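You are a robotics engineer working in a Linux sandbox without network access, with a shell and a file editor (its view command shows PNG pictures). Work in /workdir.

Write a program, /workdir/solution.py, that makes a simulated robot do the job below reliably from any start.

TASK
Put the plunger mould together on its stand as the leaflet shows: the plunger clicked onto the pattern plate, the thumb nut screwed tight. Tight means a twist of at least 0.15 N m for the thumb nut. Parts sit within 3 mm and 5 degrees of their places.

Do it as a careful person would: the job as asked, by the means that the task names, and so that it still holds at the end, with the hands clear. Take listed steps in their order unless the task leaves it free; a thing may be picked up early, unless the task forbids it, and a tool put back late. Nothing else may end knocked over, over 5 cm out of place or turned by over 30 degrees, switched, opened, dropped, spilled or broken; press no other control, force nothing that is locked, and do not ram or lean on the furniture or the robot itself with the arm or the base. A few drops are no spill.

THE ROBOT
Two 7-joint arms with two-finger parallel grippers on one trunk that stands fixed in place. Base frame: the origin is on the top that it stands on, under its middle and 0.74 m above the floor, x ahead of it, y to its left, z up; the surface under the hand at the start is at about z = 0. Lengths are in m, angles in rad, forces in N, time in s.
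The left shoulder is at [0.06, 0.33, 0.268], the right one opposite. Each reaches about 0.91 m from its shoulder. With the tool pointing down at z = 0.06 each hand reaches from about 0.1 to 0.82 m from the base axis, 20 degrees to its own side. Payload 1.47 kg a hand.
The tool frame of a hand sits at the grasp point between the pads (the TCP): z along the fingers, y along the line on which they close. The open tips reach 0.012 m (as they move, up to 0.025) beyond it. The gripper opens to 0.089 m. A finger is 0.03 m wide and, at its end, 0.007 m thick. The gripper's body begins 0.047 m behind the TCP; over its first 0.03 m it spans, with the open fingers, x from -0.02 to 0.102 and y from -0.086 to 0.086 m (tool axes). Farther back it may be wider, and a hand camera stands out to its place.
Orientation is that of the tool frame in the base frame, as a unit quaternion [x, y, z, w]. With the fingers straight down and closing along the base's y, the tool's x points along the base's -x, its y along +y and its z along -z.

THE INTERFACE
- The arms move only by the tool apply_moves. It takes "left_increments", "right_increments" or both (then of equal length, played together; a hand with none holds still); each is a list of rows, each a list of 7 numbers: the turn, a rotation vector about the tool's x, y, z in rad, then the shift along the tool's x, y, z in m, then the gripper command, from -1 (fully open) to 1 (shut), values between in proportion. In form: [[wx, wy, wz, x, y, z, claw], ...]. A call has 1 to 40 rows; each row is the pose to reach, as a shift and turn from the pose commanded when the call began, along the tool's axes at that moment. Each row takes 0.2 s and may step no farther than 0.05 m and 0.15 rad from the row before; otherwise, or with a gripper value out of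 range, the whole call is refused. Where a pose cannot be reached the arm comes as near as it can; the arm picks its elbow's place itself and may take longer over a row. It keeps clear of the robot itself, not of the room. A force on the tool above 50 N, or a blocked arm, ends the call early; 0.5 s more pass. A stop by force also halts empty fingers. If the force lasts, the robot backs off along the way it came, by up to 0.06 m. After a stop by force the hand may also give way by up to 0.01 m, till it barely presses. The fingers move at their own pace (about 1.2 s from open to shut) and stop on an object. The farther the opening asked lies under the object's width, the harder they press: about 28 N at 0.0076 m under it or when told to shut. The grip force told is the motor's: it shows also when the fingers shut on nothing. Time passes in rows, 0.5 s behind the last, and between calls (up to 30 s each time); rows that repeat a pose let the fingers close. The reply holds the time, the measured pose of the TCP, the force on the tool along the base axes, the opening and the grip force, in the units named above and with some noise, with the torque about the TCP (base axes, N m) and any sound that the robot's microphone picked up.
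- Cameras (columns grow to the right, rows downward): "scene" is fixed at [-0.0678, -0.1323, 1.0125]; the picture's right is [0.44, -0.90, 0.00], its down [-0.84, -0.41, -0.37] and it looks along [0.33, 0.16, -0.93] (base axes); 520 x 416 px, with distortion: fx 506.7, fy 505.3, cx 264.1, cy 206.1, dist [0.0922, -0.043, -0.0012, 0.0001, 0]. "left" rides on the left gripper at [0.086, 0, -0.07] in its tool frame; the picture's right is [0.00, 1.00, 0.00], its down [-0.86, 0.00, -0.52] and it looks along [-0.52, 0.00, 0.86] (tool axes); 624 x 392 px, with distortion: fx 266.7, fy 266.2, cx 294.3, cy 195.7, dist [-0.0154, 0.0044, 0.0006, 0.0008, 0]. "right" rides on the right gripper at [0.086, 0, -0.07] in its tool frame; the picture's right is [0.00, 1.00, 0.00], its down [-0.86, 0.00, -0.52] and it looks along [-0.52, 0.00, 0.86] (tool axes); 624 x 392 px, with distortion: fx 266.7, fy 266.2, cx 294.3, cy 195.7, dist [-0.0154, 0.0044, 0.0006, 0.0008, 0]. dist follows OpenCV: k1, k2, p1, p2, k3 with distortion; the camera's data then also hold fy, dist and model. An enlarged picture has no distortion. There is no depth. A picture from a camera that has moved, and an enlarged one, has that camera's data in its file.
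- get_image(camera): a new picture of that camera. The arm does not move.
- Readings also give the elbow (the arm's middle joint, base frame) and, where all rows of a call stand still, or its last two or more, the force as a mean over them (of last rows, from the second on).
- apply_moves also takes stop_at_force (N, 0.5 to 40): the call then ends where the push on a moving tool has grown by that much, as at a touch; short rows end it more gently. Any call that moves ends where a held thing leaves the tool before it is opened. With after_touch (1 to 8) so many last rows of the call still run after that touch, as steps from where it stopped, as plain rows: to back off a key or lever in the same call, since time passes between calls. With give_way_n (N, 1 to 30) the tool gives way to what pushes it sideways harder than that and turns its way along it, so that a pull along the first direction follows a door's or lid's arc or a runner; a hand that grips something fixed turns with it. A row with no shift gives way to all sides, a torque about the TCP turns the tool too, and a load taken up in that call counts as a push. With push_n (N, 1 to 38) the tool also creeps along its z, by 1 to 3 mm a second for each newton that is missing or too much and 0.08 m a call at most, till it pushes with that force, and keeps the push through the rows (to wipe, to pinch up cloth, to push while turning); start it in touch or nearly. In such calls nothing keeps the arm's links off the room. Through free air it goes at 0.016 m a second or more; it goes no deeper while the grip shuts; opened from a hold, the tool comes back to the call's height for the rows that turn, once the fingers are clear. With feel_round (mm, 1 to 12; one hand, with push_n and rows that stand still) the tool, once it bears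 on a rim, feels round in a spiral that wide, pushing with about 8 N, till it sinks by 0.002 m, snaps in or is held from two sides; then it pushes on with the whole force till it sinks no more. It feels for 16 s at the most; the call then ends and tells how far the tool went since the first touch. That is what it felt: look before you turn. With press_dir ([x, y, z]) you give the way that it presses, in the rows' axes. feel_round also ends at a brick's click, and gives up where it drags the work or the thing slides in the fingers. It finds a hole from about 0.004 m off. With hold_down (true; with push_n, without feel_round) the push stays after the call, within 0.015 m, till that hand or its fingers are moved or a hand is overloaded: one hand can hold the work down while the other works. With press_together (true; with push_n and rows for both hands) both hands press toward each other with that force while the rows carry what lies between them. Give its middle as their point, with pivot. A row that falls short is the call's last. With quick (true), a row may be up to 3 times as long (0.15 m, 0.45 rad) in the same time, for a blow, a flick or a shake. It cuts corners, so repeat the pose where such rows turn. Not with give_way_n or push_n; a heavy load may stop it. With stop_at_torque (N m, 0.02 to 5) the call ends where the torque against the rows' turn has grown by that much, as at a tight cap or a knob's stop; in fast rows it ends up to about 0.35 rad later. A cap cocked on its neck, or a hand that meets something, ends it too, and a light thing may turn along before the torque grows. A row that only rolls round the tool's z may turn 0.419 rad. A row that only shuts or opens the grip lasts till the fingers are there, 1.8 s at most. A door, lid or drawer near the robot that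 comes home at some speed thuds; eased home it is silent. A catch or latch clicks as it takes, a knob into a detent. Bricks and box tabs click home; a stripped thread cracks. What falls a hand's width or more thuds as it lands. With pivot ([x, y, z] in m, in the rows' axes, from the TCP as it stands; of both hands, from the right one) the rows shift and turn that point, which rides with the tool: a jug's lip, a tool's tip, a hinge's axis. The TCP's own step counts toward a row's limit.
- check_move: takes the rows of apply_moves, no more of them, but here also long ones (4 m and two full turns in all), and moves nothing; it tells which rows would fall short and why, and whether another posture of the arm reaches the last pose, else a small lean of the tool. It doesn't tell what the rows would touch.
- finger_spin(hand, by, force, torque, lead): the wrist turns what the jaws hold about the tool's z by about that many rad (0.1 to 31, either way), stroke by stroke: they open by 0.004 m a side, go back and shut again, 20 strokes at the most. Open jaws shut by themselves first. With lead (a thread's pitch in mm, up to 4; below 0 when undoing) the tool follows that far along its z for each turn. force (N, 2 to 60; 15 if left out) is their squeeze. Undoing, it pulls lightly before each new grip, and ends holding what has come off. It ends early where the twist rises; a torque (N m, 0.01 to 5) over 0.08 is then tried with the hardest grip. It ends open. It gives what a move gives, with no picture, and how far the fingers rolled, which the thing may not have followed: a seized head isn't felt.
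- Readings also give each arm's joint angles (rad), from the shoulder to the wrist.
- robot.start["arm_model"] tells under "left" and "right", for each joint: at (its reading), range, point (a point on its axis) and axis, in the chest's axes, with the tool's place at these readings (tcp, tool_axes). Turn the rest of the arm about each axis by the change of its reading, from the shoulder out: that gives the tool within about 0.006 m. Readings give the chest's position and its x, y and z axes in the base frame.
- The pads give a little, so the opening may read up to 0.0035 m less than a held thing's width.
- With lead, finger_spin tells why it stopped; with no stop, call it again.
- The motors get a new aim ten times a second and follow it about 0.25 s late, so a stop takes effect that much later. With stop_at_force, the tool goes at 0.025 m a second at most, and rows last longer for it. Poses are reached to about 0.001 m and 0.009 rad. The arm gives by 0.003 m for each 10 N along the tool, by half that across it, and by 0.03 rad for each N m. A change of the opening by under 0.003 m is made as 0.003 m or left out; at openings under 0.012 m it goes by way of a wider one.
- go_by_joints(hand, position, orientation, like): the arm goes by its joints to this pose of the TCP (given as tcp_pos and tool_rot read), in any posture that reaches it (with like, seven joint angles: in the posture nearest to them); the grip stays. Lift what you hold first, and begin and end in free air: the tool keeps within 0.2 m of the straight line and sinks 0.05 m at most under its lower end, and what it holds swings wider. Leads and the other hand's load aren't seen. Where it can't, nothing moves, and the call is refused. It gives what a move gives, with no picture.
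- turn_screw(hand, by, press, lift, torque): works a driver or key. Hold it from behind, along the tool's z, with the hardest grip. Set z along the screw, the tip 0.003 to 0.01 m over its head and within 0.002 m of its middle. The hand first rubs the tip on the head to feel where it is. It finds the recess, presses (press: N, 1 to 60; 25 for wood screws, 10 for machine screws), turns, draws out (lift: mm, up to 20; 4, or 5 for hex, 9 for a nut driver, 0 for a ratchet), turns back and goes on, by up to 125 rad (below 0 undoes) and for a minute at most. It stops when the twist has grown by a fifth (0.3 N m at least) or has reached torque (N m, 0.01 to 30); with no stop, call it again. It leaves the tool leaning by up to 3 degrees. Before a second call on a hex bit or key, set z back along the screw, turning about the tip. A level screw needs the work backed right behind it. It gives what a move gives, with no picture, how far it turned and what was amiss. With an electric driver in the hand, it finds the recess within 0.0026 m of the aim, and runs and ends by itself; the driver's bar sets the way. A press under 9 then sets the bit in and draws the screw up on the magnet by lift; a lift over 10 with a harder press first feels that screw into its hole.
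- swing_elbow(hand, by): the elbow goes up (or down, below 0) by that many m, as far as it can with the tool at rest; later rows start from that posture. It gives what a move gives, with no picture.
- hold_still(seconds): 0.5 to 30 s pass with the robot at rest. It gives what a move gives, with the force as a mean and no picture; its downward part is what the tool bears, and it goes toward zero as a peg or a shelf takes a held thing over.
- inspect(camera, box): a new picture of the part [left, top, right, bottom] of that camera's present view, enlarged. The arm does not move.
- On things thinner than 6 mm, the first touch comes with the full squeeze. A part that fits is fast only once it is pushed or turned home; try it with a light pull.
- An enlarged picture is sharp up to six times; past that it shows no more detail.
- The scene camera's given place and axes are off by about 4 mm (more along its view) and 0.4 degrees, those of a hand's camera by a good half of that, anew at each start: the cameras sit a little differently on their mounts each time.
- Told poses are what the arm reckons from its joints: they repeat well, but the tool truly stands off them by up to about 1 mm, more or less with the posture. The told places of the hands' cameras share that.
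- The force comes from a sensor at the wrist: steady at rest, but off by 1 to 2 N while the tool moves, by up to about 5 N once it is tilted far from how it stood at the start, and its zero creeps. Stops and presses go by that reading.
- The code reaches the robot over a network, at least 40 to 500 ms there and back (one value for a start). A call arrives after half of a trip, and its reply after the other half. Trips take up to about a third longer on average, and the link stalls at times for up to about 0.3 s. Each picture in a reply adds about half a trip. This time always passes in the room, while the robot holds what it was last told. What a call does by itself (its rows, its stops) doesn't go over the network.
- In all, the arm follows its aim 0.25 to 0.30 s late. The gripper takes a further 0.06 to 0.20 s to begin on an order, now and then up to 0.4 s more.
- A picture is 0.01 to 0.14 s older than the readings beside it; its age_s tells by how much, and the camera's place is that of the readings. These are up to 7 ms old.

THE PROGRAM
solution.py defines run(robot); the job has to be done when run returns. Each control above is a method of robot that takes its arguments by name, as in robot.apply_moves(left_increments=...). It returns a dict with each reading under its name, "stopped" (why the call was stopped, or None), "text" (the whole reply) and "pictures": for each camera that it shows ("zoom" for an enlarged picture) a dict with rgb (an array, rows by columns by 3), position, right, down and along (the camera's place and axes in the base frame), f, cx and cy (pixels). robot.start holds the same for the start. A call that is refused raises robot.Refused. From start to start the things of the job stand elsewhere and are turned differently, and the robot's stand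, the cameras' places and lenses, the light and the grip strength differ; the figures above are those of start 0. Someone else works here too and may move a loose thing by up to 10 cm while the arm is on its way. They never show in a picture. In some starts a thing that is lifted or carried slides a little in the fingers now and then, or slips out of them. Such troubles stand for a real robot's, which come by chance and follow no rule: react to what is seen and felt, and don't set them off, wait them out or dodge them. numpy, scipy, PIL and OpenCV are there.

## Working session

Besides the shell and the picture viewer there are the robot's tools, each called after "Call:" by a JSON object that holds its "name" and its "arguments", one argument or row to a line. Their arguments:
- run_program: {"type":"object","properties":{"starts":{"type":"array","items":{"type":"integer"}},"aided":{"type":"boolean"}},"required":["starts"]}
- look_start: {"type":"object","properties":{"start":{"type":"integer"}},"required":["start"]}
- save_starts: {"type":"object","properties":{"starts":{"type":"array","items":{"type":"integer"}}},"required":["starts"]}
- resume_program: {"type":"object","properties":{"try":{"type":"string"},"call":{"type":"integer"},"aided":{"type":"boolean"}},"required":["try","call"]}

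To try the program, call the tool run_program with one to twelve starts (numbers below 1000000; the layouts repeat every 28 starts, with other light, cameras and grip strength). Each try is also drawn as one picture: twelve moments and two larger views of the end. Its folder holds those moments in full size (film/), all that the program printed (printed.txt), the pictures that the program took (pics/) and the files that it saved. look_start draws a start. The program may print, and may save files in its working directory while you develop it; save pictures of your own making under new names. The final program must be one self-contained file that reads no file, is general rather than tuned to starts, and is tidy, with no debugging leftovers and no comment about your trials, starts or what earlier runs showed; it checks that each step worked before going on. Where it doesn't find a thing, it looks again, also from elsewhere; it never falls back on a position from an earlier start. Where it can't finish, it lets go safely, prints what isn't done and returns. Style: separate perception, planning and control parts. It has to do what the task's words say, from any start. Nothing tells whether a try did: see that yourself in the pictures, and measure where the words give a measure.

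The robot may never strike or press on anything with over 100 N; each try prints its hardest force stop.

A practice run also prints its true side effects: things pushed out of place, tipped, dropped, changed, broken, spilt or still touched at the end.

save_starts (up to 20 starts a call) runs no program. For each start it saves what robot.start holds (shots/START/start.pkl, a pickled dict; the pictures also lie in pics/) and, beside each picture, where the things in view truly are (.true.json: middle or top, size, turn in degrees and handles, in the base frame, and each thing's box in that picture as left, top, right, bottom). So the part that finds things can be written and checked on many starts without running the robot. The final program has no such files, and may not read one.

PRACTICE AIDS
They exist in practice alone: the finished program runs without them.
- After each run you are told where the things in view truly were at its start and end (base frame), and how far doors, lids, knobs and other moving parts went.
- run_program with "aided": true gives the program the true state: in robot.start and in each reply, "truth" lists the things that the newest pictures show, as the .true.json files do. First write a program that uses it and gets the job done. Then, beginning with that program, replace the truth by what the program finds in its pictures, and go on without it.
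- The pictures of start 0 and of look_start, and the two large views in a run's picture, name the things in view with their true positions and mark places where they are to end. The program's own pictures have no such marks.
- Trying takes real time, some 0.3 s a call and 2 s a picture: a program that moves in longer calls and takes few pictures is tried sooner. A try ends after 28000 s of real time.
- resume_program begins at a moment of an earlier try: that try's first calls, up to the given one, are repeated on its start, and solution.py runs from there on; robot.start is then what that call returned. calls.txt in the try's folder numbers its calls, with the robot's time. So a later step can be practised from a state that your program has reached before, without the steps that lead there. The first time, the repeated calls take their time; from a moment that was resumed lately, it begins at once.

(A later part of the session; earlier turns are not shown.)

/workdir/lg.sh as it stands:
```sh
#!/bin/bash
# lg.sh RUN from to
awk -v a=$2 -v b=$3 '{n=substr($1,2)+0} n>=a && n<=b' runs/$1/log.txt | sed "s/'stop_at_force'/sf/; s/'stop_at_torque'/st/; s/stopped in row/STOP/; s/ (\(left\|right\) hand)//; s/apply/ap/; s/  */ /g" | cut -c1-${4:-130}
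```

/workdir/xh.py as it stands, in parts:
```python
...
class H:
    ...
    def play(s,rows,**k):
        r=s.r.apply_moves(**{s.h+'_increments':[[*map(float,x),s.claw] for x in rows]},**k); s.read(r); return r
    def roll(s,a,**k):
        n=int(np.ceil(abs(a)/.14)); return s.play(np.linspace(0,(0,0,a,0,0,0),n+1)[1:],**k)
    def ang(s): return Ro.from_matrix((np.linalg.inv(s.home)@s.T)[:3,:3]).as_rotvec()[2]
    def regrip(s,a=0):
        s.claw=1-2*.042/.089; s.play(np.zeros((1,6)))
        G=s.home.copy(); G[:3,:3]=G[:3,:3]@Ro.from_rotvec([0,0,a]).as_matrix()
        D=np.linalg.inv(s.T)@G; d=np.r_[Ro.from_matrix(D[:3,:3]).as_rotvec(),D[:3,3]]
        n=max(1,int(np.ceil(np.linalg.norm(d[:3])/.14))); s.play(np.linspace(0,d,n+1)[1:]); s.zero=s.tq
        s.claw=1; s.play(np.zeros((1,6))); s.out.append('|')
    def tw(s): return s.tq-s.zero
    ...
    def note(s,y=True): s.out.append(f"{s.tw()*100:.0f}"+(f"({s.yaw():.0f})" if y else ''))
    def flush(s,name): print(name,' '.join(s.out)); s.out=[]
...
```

Call:
{"name": "resume_program", "arguments": {
  "try": "035_start21",
  "call": 612,
  "aided": true
}}

```text
start 21: the program ran to its end; ended at 1148 s after 153 calls; force stops 0; side effects: pm handle is still touched; pm knob is still touched; picture: runs/036_start21/film.png
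truly, at the start (base frame, m): mould stand middle [0.216, 0.36, 0.026], turned 90.0 degrees; pattern plate middle [0.228, 0.456, 0.01], turned 173.0 degrees; mould barrel middle [0.04, 0.227, 0.037], turned 175.0 degrees; coil spring middle [0.315, 0.351, 0.023], turned 157.0 degrees; spring collar middle [0.058, -0.082, 0.005], turned 16.0 degrees; cross handle middle [0.256, -0.052, 0.007], turned 20.0 degrees; plunger middle [0.068, 0.549, 0.014], turned 147.0 degrees; thumb nut middle [0.257, 0.259, 0.01], turned 45.0 degrees; leaflet middle [0.511, 0.235, 0.133], turned -89.0 degrees; peg block middle [0.23, 0.09, 0.014], turned -90.0 degrees; sealed corn starch tub middle [0.55, -0.25, 0.064], turned -90.0 degrees
truly, at the end (base frame, m): mould stand middle [0.258, 0.36, 0.026], turned 90.0 degrees; pattern plate middle [0.258, 0.359, 0.058], turned 37.0 degrees; mould barrel middle [0.258, 0.36, 0.051], turned -158.0 degrees; coil spring middle [0.258, 0.36, 0.111], turned -130.0 degrees; spring collar middle [0.258, 0.36, 0.138], turned 76.0 degrees; cross handle middle [0.258, 0.36, 0.151], turned -95.0 degrees; plunger middle [0.258, 0.36, 0.115], turned -9.0 degrees; thumb nut middle [0.257, 0.36, 0.167], turned 56.0 degrees; peg block middle [0.23, 0.09, 0.014], turned -90.0 degrees; leaflet middle [0.511, 0.235, 0.133], turned -89.0 degrees
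A 0(-6) 1(-7) 0(-7) 2(-8) | 2(-8) 1(-8) 2(-8) | 2(-7) 3(-7) 7(-7) | 6(-7) 8(-7) 10(-8) | 11(-7) 13(-8) 32(-9) | 17 19 15 11 43(-11)
back | -7(-6) | -5(-5) | -1(7) | -2(8)
B 2(0) 2(0) 2(0) | 2(-2) 5(-2) 1(-2) | 5(-2) 11(-3) 12(-3) | 13 15 12 19 16 20 15 16 15 15 18 15 16 18 16 16 16 19 20 18 21 18 23 18 16 18 18 18 23 19(-4) 19(-4) 19(-4) 19(-4) 20(-4) | 16 10 21 17 23 21 21 20 32(-3) 37(-4)
```

```bash
cd /workdir; cat xh.py > solution.py; cat >> solution.py <<'E'
def snug(a,push):
    for k in range(9):
        if push: a.play(np.zeros((3,6)),push_n=push); a.roll(1.57-a.ang(),push_n=push); a.note()
        else: a.roll(1.57); a.note(False)
        t=a.tw(); a.regrip()
        if t>.09: return
def wr(a):
    for k in range(8):
        if k: a.regrip()
        while a.ang()<1.5:
            a.roll(.05); a.note(a.tw()>.27)
            if a.tw()>.33: return
def run(robot):
    a=H(robot,'left'); snug(a,0); a.flush('first')
    for n,fw,w in((3,0,0),(3,.05,1),(4,.05,1)):
        for k in range(n): a.regrip(1.57); a.roll(-1.57); a.note(k>=n-2)
        if fw: a.roll(fw); a.note()
        snug(a,5)
        if w: wr(a)
        a.flush('B')
E
```

```text
(no output)
```

Call:
{"name": "resume_program", "arguments": {
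  "try": "035_start21",
  "call": 612,
  "aided": true
}}

```text
start 21: the program ran to its end; ended at 1320 s after 262 calls; force stops 0; side effects: pm handle is still touched; pm knob is still touched; picture: runs/037_start21/film.png
truly, at the start (base frame, m): mould stand middle [0.216, 0.36, 0.026], turned 90.0 degrees; pattern plate middle [0.228, 0.456, 0.01], turned 173.0 degrees; mould barrel middle [0.04, 0.227, 0.037], turned 175.0 degrees; coil spring middle [0.315, 0.351, 0.023], turned 157.0 degrees; spring collar middle [0.058, -0.082, 0.005], turned 16.0 degrees; cross handle middle [0.256, -0.052, 0.007], turned 20.0 degrees; plunger middle [0.068, 0.549, 0.014], turned 147.0 degrees; thumb nut middle [0.257, 0.259, 0.01], turned 45.0 degrees; leaflet middle [0.511, 0.235, 0.133], turned -89.0 degrees; peg block middle [0.23, 0.09, 0.014], turned -90.0 degrees; sealed corn starch tub middle [0.55, -0.25, 0.064], turned -90.0 degrees
truly, at the end (base frame, m): mould stand middle [0.258, 0.36, 0.026], turned 90.0 degrees; mould barrel middle [0.258, 0.36, 0.051], turned -160.0 degrees; coil spring middle [0.258, 0.36, 0.111], turned -132.0 degrees; spring collar middle [0.258, 0.361, 0.138], turned 73.0 degrees; cross handle middle [0.258, 0.36, 0.151], turned -95.0 degrees; plunger middle [0.258, 0.36, 0.115], turned -11.0 degrees; thumb nut middle [0.258, 0.361, 0.167], turned 50.0 degrees; peg block middle [0.23, 0.09, 0.014], turned -90.0 degrees; leaflet middle [0.511, 0.235, 0.133], turned -89.0 degrees
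first 2 | 3 | 9 |
B | -2 | -2(8) | -2(7) 3(1) | 2(-6) | 33(-7) |
B | -1 | -3(8) | -1(8) 2(5) 2(-3) | 3(-7) | 10(-7) | 7 9 8 8 10 9 8 9 -2 3 8 7 6 9 11 8 12 10 9 10 11 9 9 11 10 9 11 12 11 11 11 | 13 13 15 14 14 21 15 16 18 16 15 14 16 19 17 17 23 18 18 20 19 18 21 20 23 20 20 14 18 21 40(-7)
B | -12 | -5 | 0(2) | -1(8) 1(5) 3(-2) | 16(-4) | 8 6 6 7 8 6 9 8 8 7 7 8 8 8 11 12 10 8 8 12 14 10 13 14 10 11 11 10 13 12 | 13 13 15 14 13 17 15 16 16 17 16 18 19 19 18 17 16 19 19 19 18 19 18 19 21 21 21 21 21 21 21 | 20 22 22 20 19 21 29(-5) 31(-5) 25 23 18 10 20 30(-6) 38(-6)
```

```bash
cd /workdir; ./lg.sh 035_start2 14 128 150 | grep -v go_by
```

```text
[18 22] STOCK peg block: err 8 true [280. -60. 14.] tilt 0;
[18 22] workload [219.1 76.1 26. ] 2.5
[18 22] PLAN pattern plate right 30 0.3 0.2 [180. -20. 37.]
[21 45] r ap 1 p [462.6 -7.8 358.7] F [0. 0. 0.] T [0. 0. 0.] g 70.7
[25 49] resting barrel share 0.94 moved [1.9 2. 0.2] tilt 0.2 err [-1.1 0.9 0.2] truetilt 0
[26 50] r ap 3 p [151.8 205.1 102.9] F [ 0.5 0. -0.1] T [-1. 6. 2.] g 70.7
[27 53] r ap 11 {sf: 3.0} p [151.7 205.7 62.8] F [ 0.6 0.1 -0.1] T [-2. 10. 4.] g 70.7
[28 55] r ap 1 p [151.7 205.7 62.8] F [0.6 0.1 0.2] T [-2. 9. 3.] g 54.8
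[29 56] r ap 3 p [151.5 205. 102.8] F [ 0.6 -0.1 -0.8] T [ 1. 10. 3.] g 54.8
[30 58] r ap 3 p [183. 172.4 132.8] F [ 0.9 -0.2 -0.4] T [ 0. 12. 4.] g 54.8
[35 63] held barrel share 0.93 moved [ 0.2 -0. -0.5] tilt 0.2 err [-0.8 0.1 -0.3] truetilt 0
[36 65] r ap 3 p [182.6 -18.9 102.9] F [-0.4 0.1 -1.5] T [-5. 2. 3.] g 54.8
[37 68] r ap 12 {sf: 3.0} p [182.7 -18.3 68. ] F [-0.4 0.1 -1.4] T [-5. 1. 3.] g 54.8
[38 70] r ap 9 {sf: 2.0} p [182.9 -17.7 62.7] F [-0.1 0.2 -0.5] T [-4. 3. 2.] g 54.8 STOP 8: the force on the tool changed by as much as was asked; th
[39 71] r ap 1 p [182.9 -17.7 62.6] F [-0.4 0.3 -0.8] T [-7. -1. 4.] g 70.7
[40 73] r ap 3 p [183.2 -18.4 103.1] F [-0.4 0.1 -1.1] T [-6. 3. 1.] g 70.7
[41 74] r ap 3 p [222.6 3.8 132.6] F [-0.7 -0.3 -1.2] T [-2. 1. 2.] g 70.7
[41 74] PLAN pattern plate right 25 2.9 0.8 [ 400. -380. 9.7]
[42 82] r ap 1 p [222.4 3.9 133. ] F [-0.5 0. -0.9] T [-4. 1. 2.] g 62.8
[45 86] resting pattern plate share 0.95 moved [ 0.3 -0.7 0.5] tilt 0.2 err [-0.2 0.2 0.2] truetilt 0
[45 86] colour pattern plate 0.99
[46 87] r ap 2 p [169.6 300. 69.8] F [ 0.5 -0.2 -0.4] T [2. 8. 1.] g 62.8
[47 90] r ap 11 {sf: 3.0} p [168.3 300. 29.1] F [ 0.2 -0.3 -0.2] T [ 5. 5. -1.] g 62.8
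[48 92] r ap 1 p [167.8 300.2 29.6] F [ 0.2 -0.2 0. ] T [1. 4. 0.] g 46.5
[49 94] r ap 3 p [168.8 299.9 69.5] F [ 0.3 -0.1 -0.6] T [2. 8. 1.] g 46.5
[50 95] r ap 2 p [187.8 289.4 89.6] F [ 0.4 0. -0.5] T [1. 7. 1.] g 46.5
[52 99] TROUBLE the pattern plate slipped out of the fingers
[53 101] r ap 1 p [ 415. -354.8 229.3] F [-0.6 0. -0.6] T [-4. -5. 3.] g 36.5
[60 118] r ap 1 p [462.4 -7.9 359.5] F [ 0.1 -0.2 -0.1] T [2. 3. 0.] g 88.5
[76 137] STOCK pattern plate: err 10 true [ 458. -543. 10.] tilt 180; peg block: err 8 true [280. -60. 14.] tilt 0;
[76 137] PLAN pattern plate right 0 0.2 0.2 final
[77 144] r ap 1 p [461.9 -7.7 360.1] F [ 0. -0.1 0. ] T [2. 0. 1.] g 62.5
[82 150] resting pattern plate share 0.53 moved [ 2.2 10.8 6. ] tilt 0.1 err [1. 0.6 5.7] truetilt 180
[82 150] colour pattern plate 1.00
[83 151] r ap 2 p [ 458.5 -542. 70.6] F [ 0. -0.3 0. ] T [4. 0. 1.] g 62.5
[84 154] r ap 10 {sf: 3.0} p [ 459.2 -542.7 30.9] F [ 0. -0.2 0.3] T [3. 1. 1.] g 62.5
[85 156] r ap 1 p [ 459.4 -542.6 31. ] F [-0.1 -0.2 0.3] T [4. 0. 0.] g 46.7
[86 157] r ap 3 p [ 458.8 -542.6 71.6] F [ 0.1 -0.5 -0.1] T [7. 2. 0.] g 46.7
[87 158] r ap 2 p [ 464.3 -541. 95.6] F [ 0. -0.2 -0.2] T [2. 1. 1.] g 46.7
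[93 167] held pattern plate share 0.67 moved [-0. 0.1 1.5] tilt 4.7 err [0.1 0.8 5.7] truetilt 177
[94 167] mould stand share 0.96 moved [-0.7 0.2 -0. ] err [-0.7 1.3 0. ]
[95 169] r ap 2 p [218. 76.6 104.4] F [ 0.2 -0.3 0. ] T [3. 4. 0.] g 46.7
[96 171] r ap 6 {sf: 3.0} p [217.3 78.1 81. ] F [-0.1 -0.1 0.6] T [ 6. -2. 1.] g 46.7 STOP 6: the force on the tool changed by as much as was asked; t
[97 172] r ap 6 {sf: 3.0} p [217.3 78.3 81. ] F [-0.1 -0.2 0.6] T [ 7. -2. 1.] g 46.7 STOP 3: the force on the tool changed by as much as was asked; t
[98 189] r ap 5 {'push_n': 8, 'feel_round': 4} p [217.3 79.5 80.8] F [-2.2 0.4 6.8] T [3. 8. 1.] g 46.7 the right tool went since the first touch: [-0
[99 190] r ap 1 p [217.7 79.4 80.8] F [-1.9 0.4 5.3] T [7. 7. 0.] g 46.7
[100 191] r ap 1 p [218.1 77.7 80.9] F [0.7 0.5 2.5] T [ 4. 0. -1.] g 46.7
[101 192] r ap 6 {sf: 3.0} p [218. 77.4 80.9] F [-0.2 -0.2 1.2] T [0. 1. 0.] g 46.7 STOP 2: the force on the tool changed by as much as was asked; the
[102 192] held pattern plate share 0.88 moved [ 0.4 -1.1 1.7] tilt 1.8 err [0. 0.2 6.9] truetilt 178
[103 210] r ap 5 {'push_n': 8, 'feel_round': 4} p [218.6 79. 80.7] F [-2.4 0.4 6.4] T [5. 5. 1.] g 46.7 the right tool went since the first touch: [0.
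[104 211] r ap 1 p [219.2 78.2 80.9] F [-0.9 0.6 3. ] T [7. 0. 1.] g 46.7
[105 212] r ap 1 p [219.2 78.2 80.9] F [-0.7 0.3 3.3] T [ 4. -1. 1.] g 46.7
[106 213] r ap 1 p [219.8 76.8 81.1] F [-0.6 0.6 2.5] T [7. 1. 1.] g 46.7
[107 214] r ap 7 {sf: 3.0} p [219.8 76.5 81.2] F [-0.4 -0.3 1.1] T [2. 0. 1.] g 46.7 STOP 3: the force on the tool changed by as much as was asked; th
[108 214] held pattern plate share 0.86 moved [ 0. -0.1 0.2] tilt 2.0 err [-0.1 0.2 7.3] truetilt 178
[109 232] r ap 5 {'push_n': 8, 'feel_round': 4} p [220.1 76.7 81. ] F [-0.8 0.5 6.8] T [ 8. -1. 1.] g 46.7 the right tool went since the first touch: 
[110 232] r ap 1 p [220.1 76.6 81. ] F [-0.5 1.1 5. ] T [ 8. -2. 0.] g 46.7
[111 233] r ap 1 p [219.6 74.6 80.9] F [-0.1 0.6 2.3] T [ 7. -1. 1.] g 46.7
[112 234] r ap 7 {sf: 3.0} p [219.5 74.1 80.9] F [-0.4 -0.4 1.4] T [ 2. -3. 1.] g 46.7 STOP 2: the force on the tool changed by as much as was asked; 
[113 234] held pattern plate share 0.91 moved [-0. 0.1 -0.1] tilt 1.7 err [-0.4 0.9 7. ] truetilt 179
[114 252] r ap 5 {'push_n': 8, 'feel_round': 4} p [220.7 74.1 80.8] F [-0.5 1.6 6. ] T [ 5. 0. -2.] g 46.7 the right tool went since the first touch: 
[115 253] r ap 1 p [220.6 73.3 80.9] F [-0.6 1.4 4.2] T [9. 0. 0.] g 46.7
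[116 254] r ap 1 p [220.4 72.7 81. ] F [0. 0.8 2.9] T [ 6. -1. 1.] g 46.7
[117 255] r ap 1 p [220.5 72.4 81. ] F [-0.7 0.7 2.5] T [4. 2. 1.] g 46.7
[118 256] r ap 7 {sf: 3.0} p [220.8 72. 80.9] F [-0.1 0. 1. ] T [2. 0. 0.] g 46.7 STOP 3: the force on the tool changed by as much as was asked; the c
[119 256] held pattern plate share 0.88 moved [-0. -0. 0.] tilt 1.6 err [-0.2 0.8 7. ] truetilt 179
[120 274] r ap 5 {'push_n': 8, 'feel_round': 4} p [221.1 72.7 80.6] F [-2.3 -0.4 7.2] T [4. 6. 1.] g 46.7 the right tool went since the first touch: [
[121 275] r ap 1 p [221.5 72.6 80.7] F [-1.2 0.6 3.4] T [6. 2. 1.] g 46.7
[122 276] r ap 1 p [221.9 71.2 81. ] F [-0.5 0.6 2.4] T [6. 1. 1.] g 46.7
[123 277] r ap 7 {sf: 3.0} p [221.8 70.7 81.1] F [-0.1 0.3 0.9] T [3. 0. 1.] g 46.7 STOP 2: the force on the tool changed by as much as was asked; the
[124 277] held pattern plate share 0.88 moved [ 0.1 -0.1 0.2] tilt 1.6 err [-0.1 0.4 7.4] truetilt 179
[125 294] r ap 5 {'push_n': 8, 'feel_round': 4} p [223. 70.8 80.6] F [-0.1 1. 7.7] T [11. -2. 1.] g 46.7 the right tool went since the first touch: [0
[126 295] r ap 1 p [222.9 69.7 80.7] F [0.1 1.3 4.3] T [ 9. -3. 0.] g 46.7
[127 296] r ap 1 p [222.9 69.2 80.7] F [-0.4 0.7 2.9] T [ 8. -3. 1.] g 46.7
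[128 297] r ap 1 p [222.3 68.4 80.8] F [0.3 0.5 2.6] T [ 7. -4. 1.] g 46.7
[128 297] TROUBLE the pattern plate does not go on
```

```bash
cd /workdir; for s in 3 21 2 18; do echo == $s; ./lg.sh 035_start$s 0 3000 140 | grep "st: 0.2" | grep STOP | sed 's/.*ap //; s/{.*}//; s/: the.*//' | head -8; done; cat src/30_kin.py
```

```text
== 3
12  p [ 95.7 65.5 183.2] F [ 0.9 -1.6 0.6] T [ 9. 8. -9.] g 26.9 STOP 10
12  p [ 94.8 66.8 182.9] F [0.4 0.4 0.9] T [ 7. 11. -9.] g 26.9 STOP 12
12  p [ 94.2 67.2 183.2] F [ 0.7 -1.1 0.1] T [12. 3. -7.] g 26.5 STOP 8
12  p [ 94.6 66.9 183.1] F [ 1.1 -1.4 0.7] T [ 11. 11. -11.] g 26.5 STOP 12
12  p [ 94.2 68.2 183.3] F [ 0.7 -0.8 0.3] T [ 9. 14. 0.] g 26.5 STOP 6
12  p [ 94. 68.7 183.3] F [2.1 0.7 0.3] T [ 2. 18. -12.] g 26.9 STOP 12
12  p [ 93.6 67.6 183.2] F [ 1. -0.5 1.1] T [ 6. 7. -4.] g 26.5 STOP 8
== 21
12  p [257.6 360.9 183.7] F [0.2 0.6 0.5] T [-9. 1. 2.] g 27.2 STOP 12
12  p [257.6 361. 183.7] F [0.3 0.6 1.2] T [-12. 6. 0.] g 26.9 STOP 10
== 2
12  p [218.9 75. 183.4] F [ 0.9 -0.4 -1.7] T [ -2. 6. -10.] g 26.5 STOP 12
12  p [217.3 75.6 183.2] F [-0.3 0.6 -1.2] T [-8. 5. -7.] g 26.5 STOP 10
12  p [217.1 75.2 183.2] F [-0.9 -0.1 -1.2] T [ 3. 4. -10.] g 26.5 STOP 11
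12  p [217.8 75.9 183.1] F [ 0.2 -0.4 -2.4] T [ 8. 10. -5.] g 26.7 STOP 9
12  p [217.6 75.8 183.2] F [ 0.3 -0.4 -2.3] T [ 1. 10. -3.] g 26.7 STOP 2
12  p [218.8 76.5 183.4] F [ 0. 1.1 -1.6] T [-7. 10. -2.] g 26.7 STOP 6
12  p [219.4 78.2 183.1] F [ 0.9 0.3 -1.3] T [-1. 6. -3.] g 26.5 STOP 6
== 18
12  p [216.1 57.1 185.3] F [-1.6 -1.1 1.8] T [ 9. -26. -12.] g 26.8 STOP 12

# =============================================================================
# Planning: the robot's body, the free room, paths and grips
# =============================================================================

FULL_GAP = 0.089
STRETCHED = 0.7     # the elbow's angle below which the arm is too nearly straight to work
# Capsules (link, end, end, radius) of the right arm with all joints at zero, from its foot.
LINKS = (
    (0, (0, 0, .03), (0, 0, .16), .05), (1, (0, 0, .21), (0, 0, .267), .05),
    (2, (0, -.01, .267), (0, .06, .267), .05), (2, (0, .07, .3), (0, .07, .36), .047),
    (2, (0, .03, .38), (0, 0, .39), .047), (3, (0, 0, .43), (.0525, 0, .56), .047),
    (4, (.0525, -.035, .56), (.0525, -.065, .56), .045), (4, (.03, -.065, .59), (-.025, -.06, .65), .043),
    (4, (-.025, -.02, .665), (-.025, 0, .76), .042), (5, (-.025, -.03, .795), (-.025, -.06, .83), .037),
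    (5, (-.025, -.06, .867), (-.025, -.06, .9035), .037), (6, (-.025, 0, .9035), (-.101, 0, .9035), .041),
    (6, (-.101, 0, .94), (-.101, 0, .975), .041))
# Balls (x, y, z, radius) of the gripper's body and camera in the tool frame.
HAND_BODY = (
    (0, 0, -.135, .043), (0, .045, -.165, .018), (0, -.045, -.165, .018),
    (0, .03, -.105, .032), (0, -.03, -.105, .032), (0, .035, -.068, .023), (0, -.035, -.068, .023),
    (0, 0, -.068, .023), (-.04, .015, -.102, .025), (-.04, -.015, -.102, .025),
    (.05, 0, -.115, .02), (.072, 0, -.098, .02), (.09, 0, -.077, .027))
# Capsules (end, end, radius) of the mast between the arms.
MAST = (((0, 0, -.03), (0, 0, .02), .052), ((0, 0, .04), (0, 0, .09), .035), ((-.08, 0, .12), (-.08, 0, .12), .03),
        ((-.08, .012, .1), (.07, .012, .1), .017), ((-.08, -.012, .1), (.07, -.012, .1), .017),
        ((0, 0, .1), (-.12, 0, .7), .025), ((-.13, 0, .8), (-.13, 0, .8), .11))


def finger_reach(gap):
    """How far the fingertips reach beyond the TCP at an opening."""
    return np.sqrt(0.055 ** 2 - (gap / 2 - 0.0089) ** 2) - 0.03


def finger_balls(gap):
    """Balls (x, y, z, radius) of the fingers and their knuckles in the tool frame."""
    tip, half = finger_reach(gap), gap / 2
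    one = [(x, half + .004, tip - back, .007) for x in (-.009, 0, .009) for back in (.007, .019)]
    one += [(x, half + .007, tip - .034, .011) for x in (-.006, .006)]
    one += [(0, half + .013, tip - .055, .018), (0, half + .022, tip - .076, .021)]
    return np.array(one + [(x, -y, z, r) for x, y, z, r in one])


class Chain:
    """The kinematics of one arm, and the balls that stand for its links."""

    def __init__(self, start, hand):
        model = start["arm_model"][hand]
        chest = pose(np.transpose(start["chest axes"]), start["chest position"])
        self.limits = np.array(model["range"])
        self.limits[3, 0] = STRETCHED
        self.points = carry(chest, model["point"])
        self.axes = unit(np.array(model["axis"]) @ chest[:3, :3].T)
        tool = chest @ pose(np.transpose(model["tool_axes"]), model["tcp"])
        to_zero = self.frames(-np.array(model["at"]))
        self.points = carry(to_zero[:7], self.points[:, None])[:, 0]
        self.axes = np.einsum("kij,kj->ki", to_zero[:7, :3, :3], self.axes)
        self.tool_at_zero = to_zero[7] @ tool
        self.foot = self.points[0] * (1, 1, 0)
        self.sense = np.sign(self.axes[0, 2])
        balls = [(link, *(point * (1, self.sense, 1) + self.foot), radius) for link, a, b, radius in LINKS
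                 for point in np.linspace(a, b, 1 + int(np.ceil(norm(np.subtract(a, b)) / 0.045)))]
        self.ball_links = np.array([ball[0] for ball in balls])
        self.link_balls = np.array([ball[1:] for ball in balls])

    def frames(self, joints):
        """How each link has moved away from its place at zero: (..., 8, 4, 4)."""
        skew = np.cross(np.eye(3), self.axes[:, None])
        angle = joints[..., None, None]
        steps = np.zeros(joints.shape + (4, 4))
        steps[..., :3, :3] = np.eye(3) + np.sin(angle) * skew + (1 - np.cos(angle)) * (skew @ skew)
        steps[..., :3, 3] = self.points - (steps[..., :3, :3] @ self.points[..., None])[..., 0]
        steps[..., 3, 3] = 1
        frames = np.empty(joints.shape[:-1] + (8, 4, 4))
        frames[..., 0, :, :] = np.eye(4)
        for i in range(7):
            frames[..., i + 1, :, :] = frames[..., i, :, :] @ steps[..., i, :, :]
        return frames

    def tool(self, joints):
        return self.frames(joints)[..., 7, :, :] @ self.tool_at_zero

    def balls(self, joints, tool_balls):
        """Centres (..., n, 3) and radii (n) of the links' balls, followed by those given in the tool frame."""
        frames = self.frames(joints)
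        own = frames[..., self.ball_links, :3, :]
        links = (own[..., :3] @ self.link_balls[:, :3, None])[..., 0] + own[..., 3]
        hand = carry(frames[..., 7, :, :] @ self.tool_at_zero, tool_balls[:, :3])
        return np.concatenate([links, hand], -2), np.r_[self.link_balls[:, 3], tool_balls[:, 3]]

    def slack(self, joints):
        """The least distance of any joint from its limits."""
        return np.minimum(joints - self.limits[:, 0], self.limits[:, 1] - joints).min(-1)

    def solve(self, targets, joints, elbow=None, rounds=8):
        """Postures (n, 7) near the given ones that reach the targets, and whether they do.

        With elbow, the elbow is also drawn that far aside of the arm's upright plane.
        """
        joints = np.array(joints, float)
        aside = unit(np.cross(Z, self.wrist(targets) - self.foot))
        for i in range(rounds + 1):
            frames = self.frames(joints)
            tool = frames[:, 7] @ self.tool_at_zero
            points = (frames[:, :7, :3, :3] @ self.points[..., None])[..., 0] + frames[:, :7, :3, 3]
            axes = (frames[:, :7, :3, :3] @ self.axes[..., None])[..., 0]
            twist = np.cross(np.swapaxes(tool[:, :3, :3], 1, 2), np.swapaxes(targets[:, :3, :3], 1, 2)).sum(1) / 2
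            miss = np.c_[place_of(targets) - place_of(tool), 0.3 * twist]
            if i == rounds:
                break
            rates = np.concatenate([np.cross(axes, place_of(tool)[:, None] - points), 0.3 * axes], -1)
            if elbow is not None and i < rounds - 4:
                swing = np.einsum("nkj,nj->nk", np.cross(axes, points[:, 3:4] - points), aside) * (np.arange(7) < 3)
                rates = np.concatenate([rates, 0.5 * swing[..., None]], -1)
                miss = np.c_[miss, 0.5 * (elbow - np.sum((points[:, 3] - self.foot) * aside, -1))]
            gram = np.swapaxes(rates, 1, 2) @ rates + (2e-5 + 0.02 * np.sum(miss ** 2, -1))[:, None, None] * np.eye(miss.shape[1])
            step = (rates @ np.linalg.solve(gram, miss[..., None]))[..., 0]
            joints += step / np.maximum(1, np.abs(step).max(-1, keepdims=True) / 0.5)
        aligned = np.einsum("nij,nij->n", tool[:, :3, :3], targets[:, :3, :3]) > 2.9
        return joints, aligned & (norm(miss) < 5e-4)

    def wrist(self, targets):
        return place_of(targets) - 0.247 * axis_of(targets)

    def postures(self, targets, elbows=(0, -.07, .07, -.14, .14, -.2, .2)):
        """All sorts of postures for the targets: (index of the target, joints)."""
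        offset = self.wrist(targets) - self.foot
        bearing = np.arctan2(offset[:, 1], offset[:, 0]) * self.sense
        bends = (1.1, -0.7) if axis_of(targets)[:, 2].max() > -0.8 else (1.1,)
        index, elbow, bend = np.array(list(itertools.product(range(len(targets)), elbows, bends))).T
        index = index.astype(int)
        seeds = np.zeros((len(index), 7))
        seeds[:, 0], seeds[:, 3], seeds[:, 5] = bearing[index], 1.9, bend
        seeds[:, 1] = np.clip(2.5 * (norm(offset[index, :2]) - 0.38), -0.9, 0.9)
        seeds[:, 1] += 0.15 * np.sign(seeds[:, 1])
        roll = inverse(self.tool(seeds)) @ targets[index]
        seeds[:, 6] = self.sense * np.arctan2(roll[:, 1, 0] - roll[:, 0, 1], roll[:, 0, 0] + roll[:, 1, 1])
        joints, reached = self.solve(targets[index], seeds, elbow, rounds=18)
        joints = wrap(joints)
        return index[reached], joints[reached]
```

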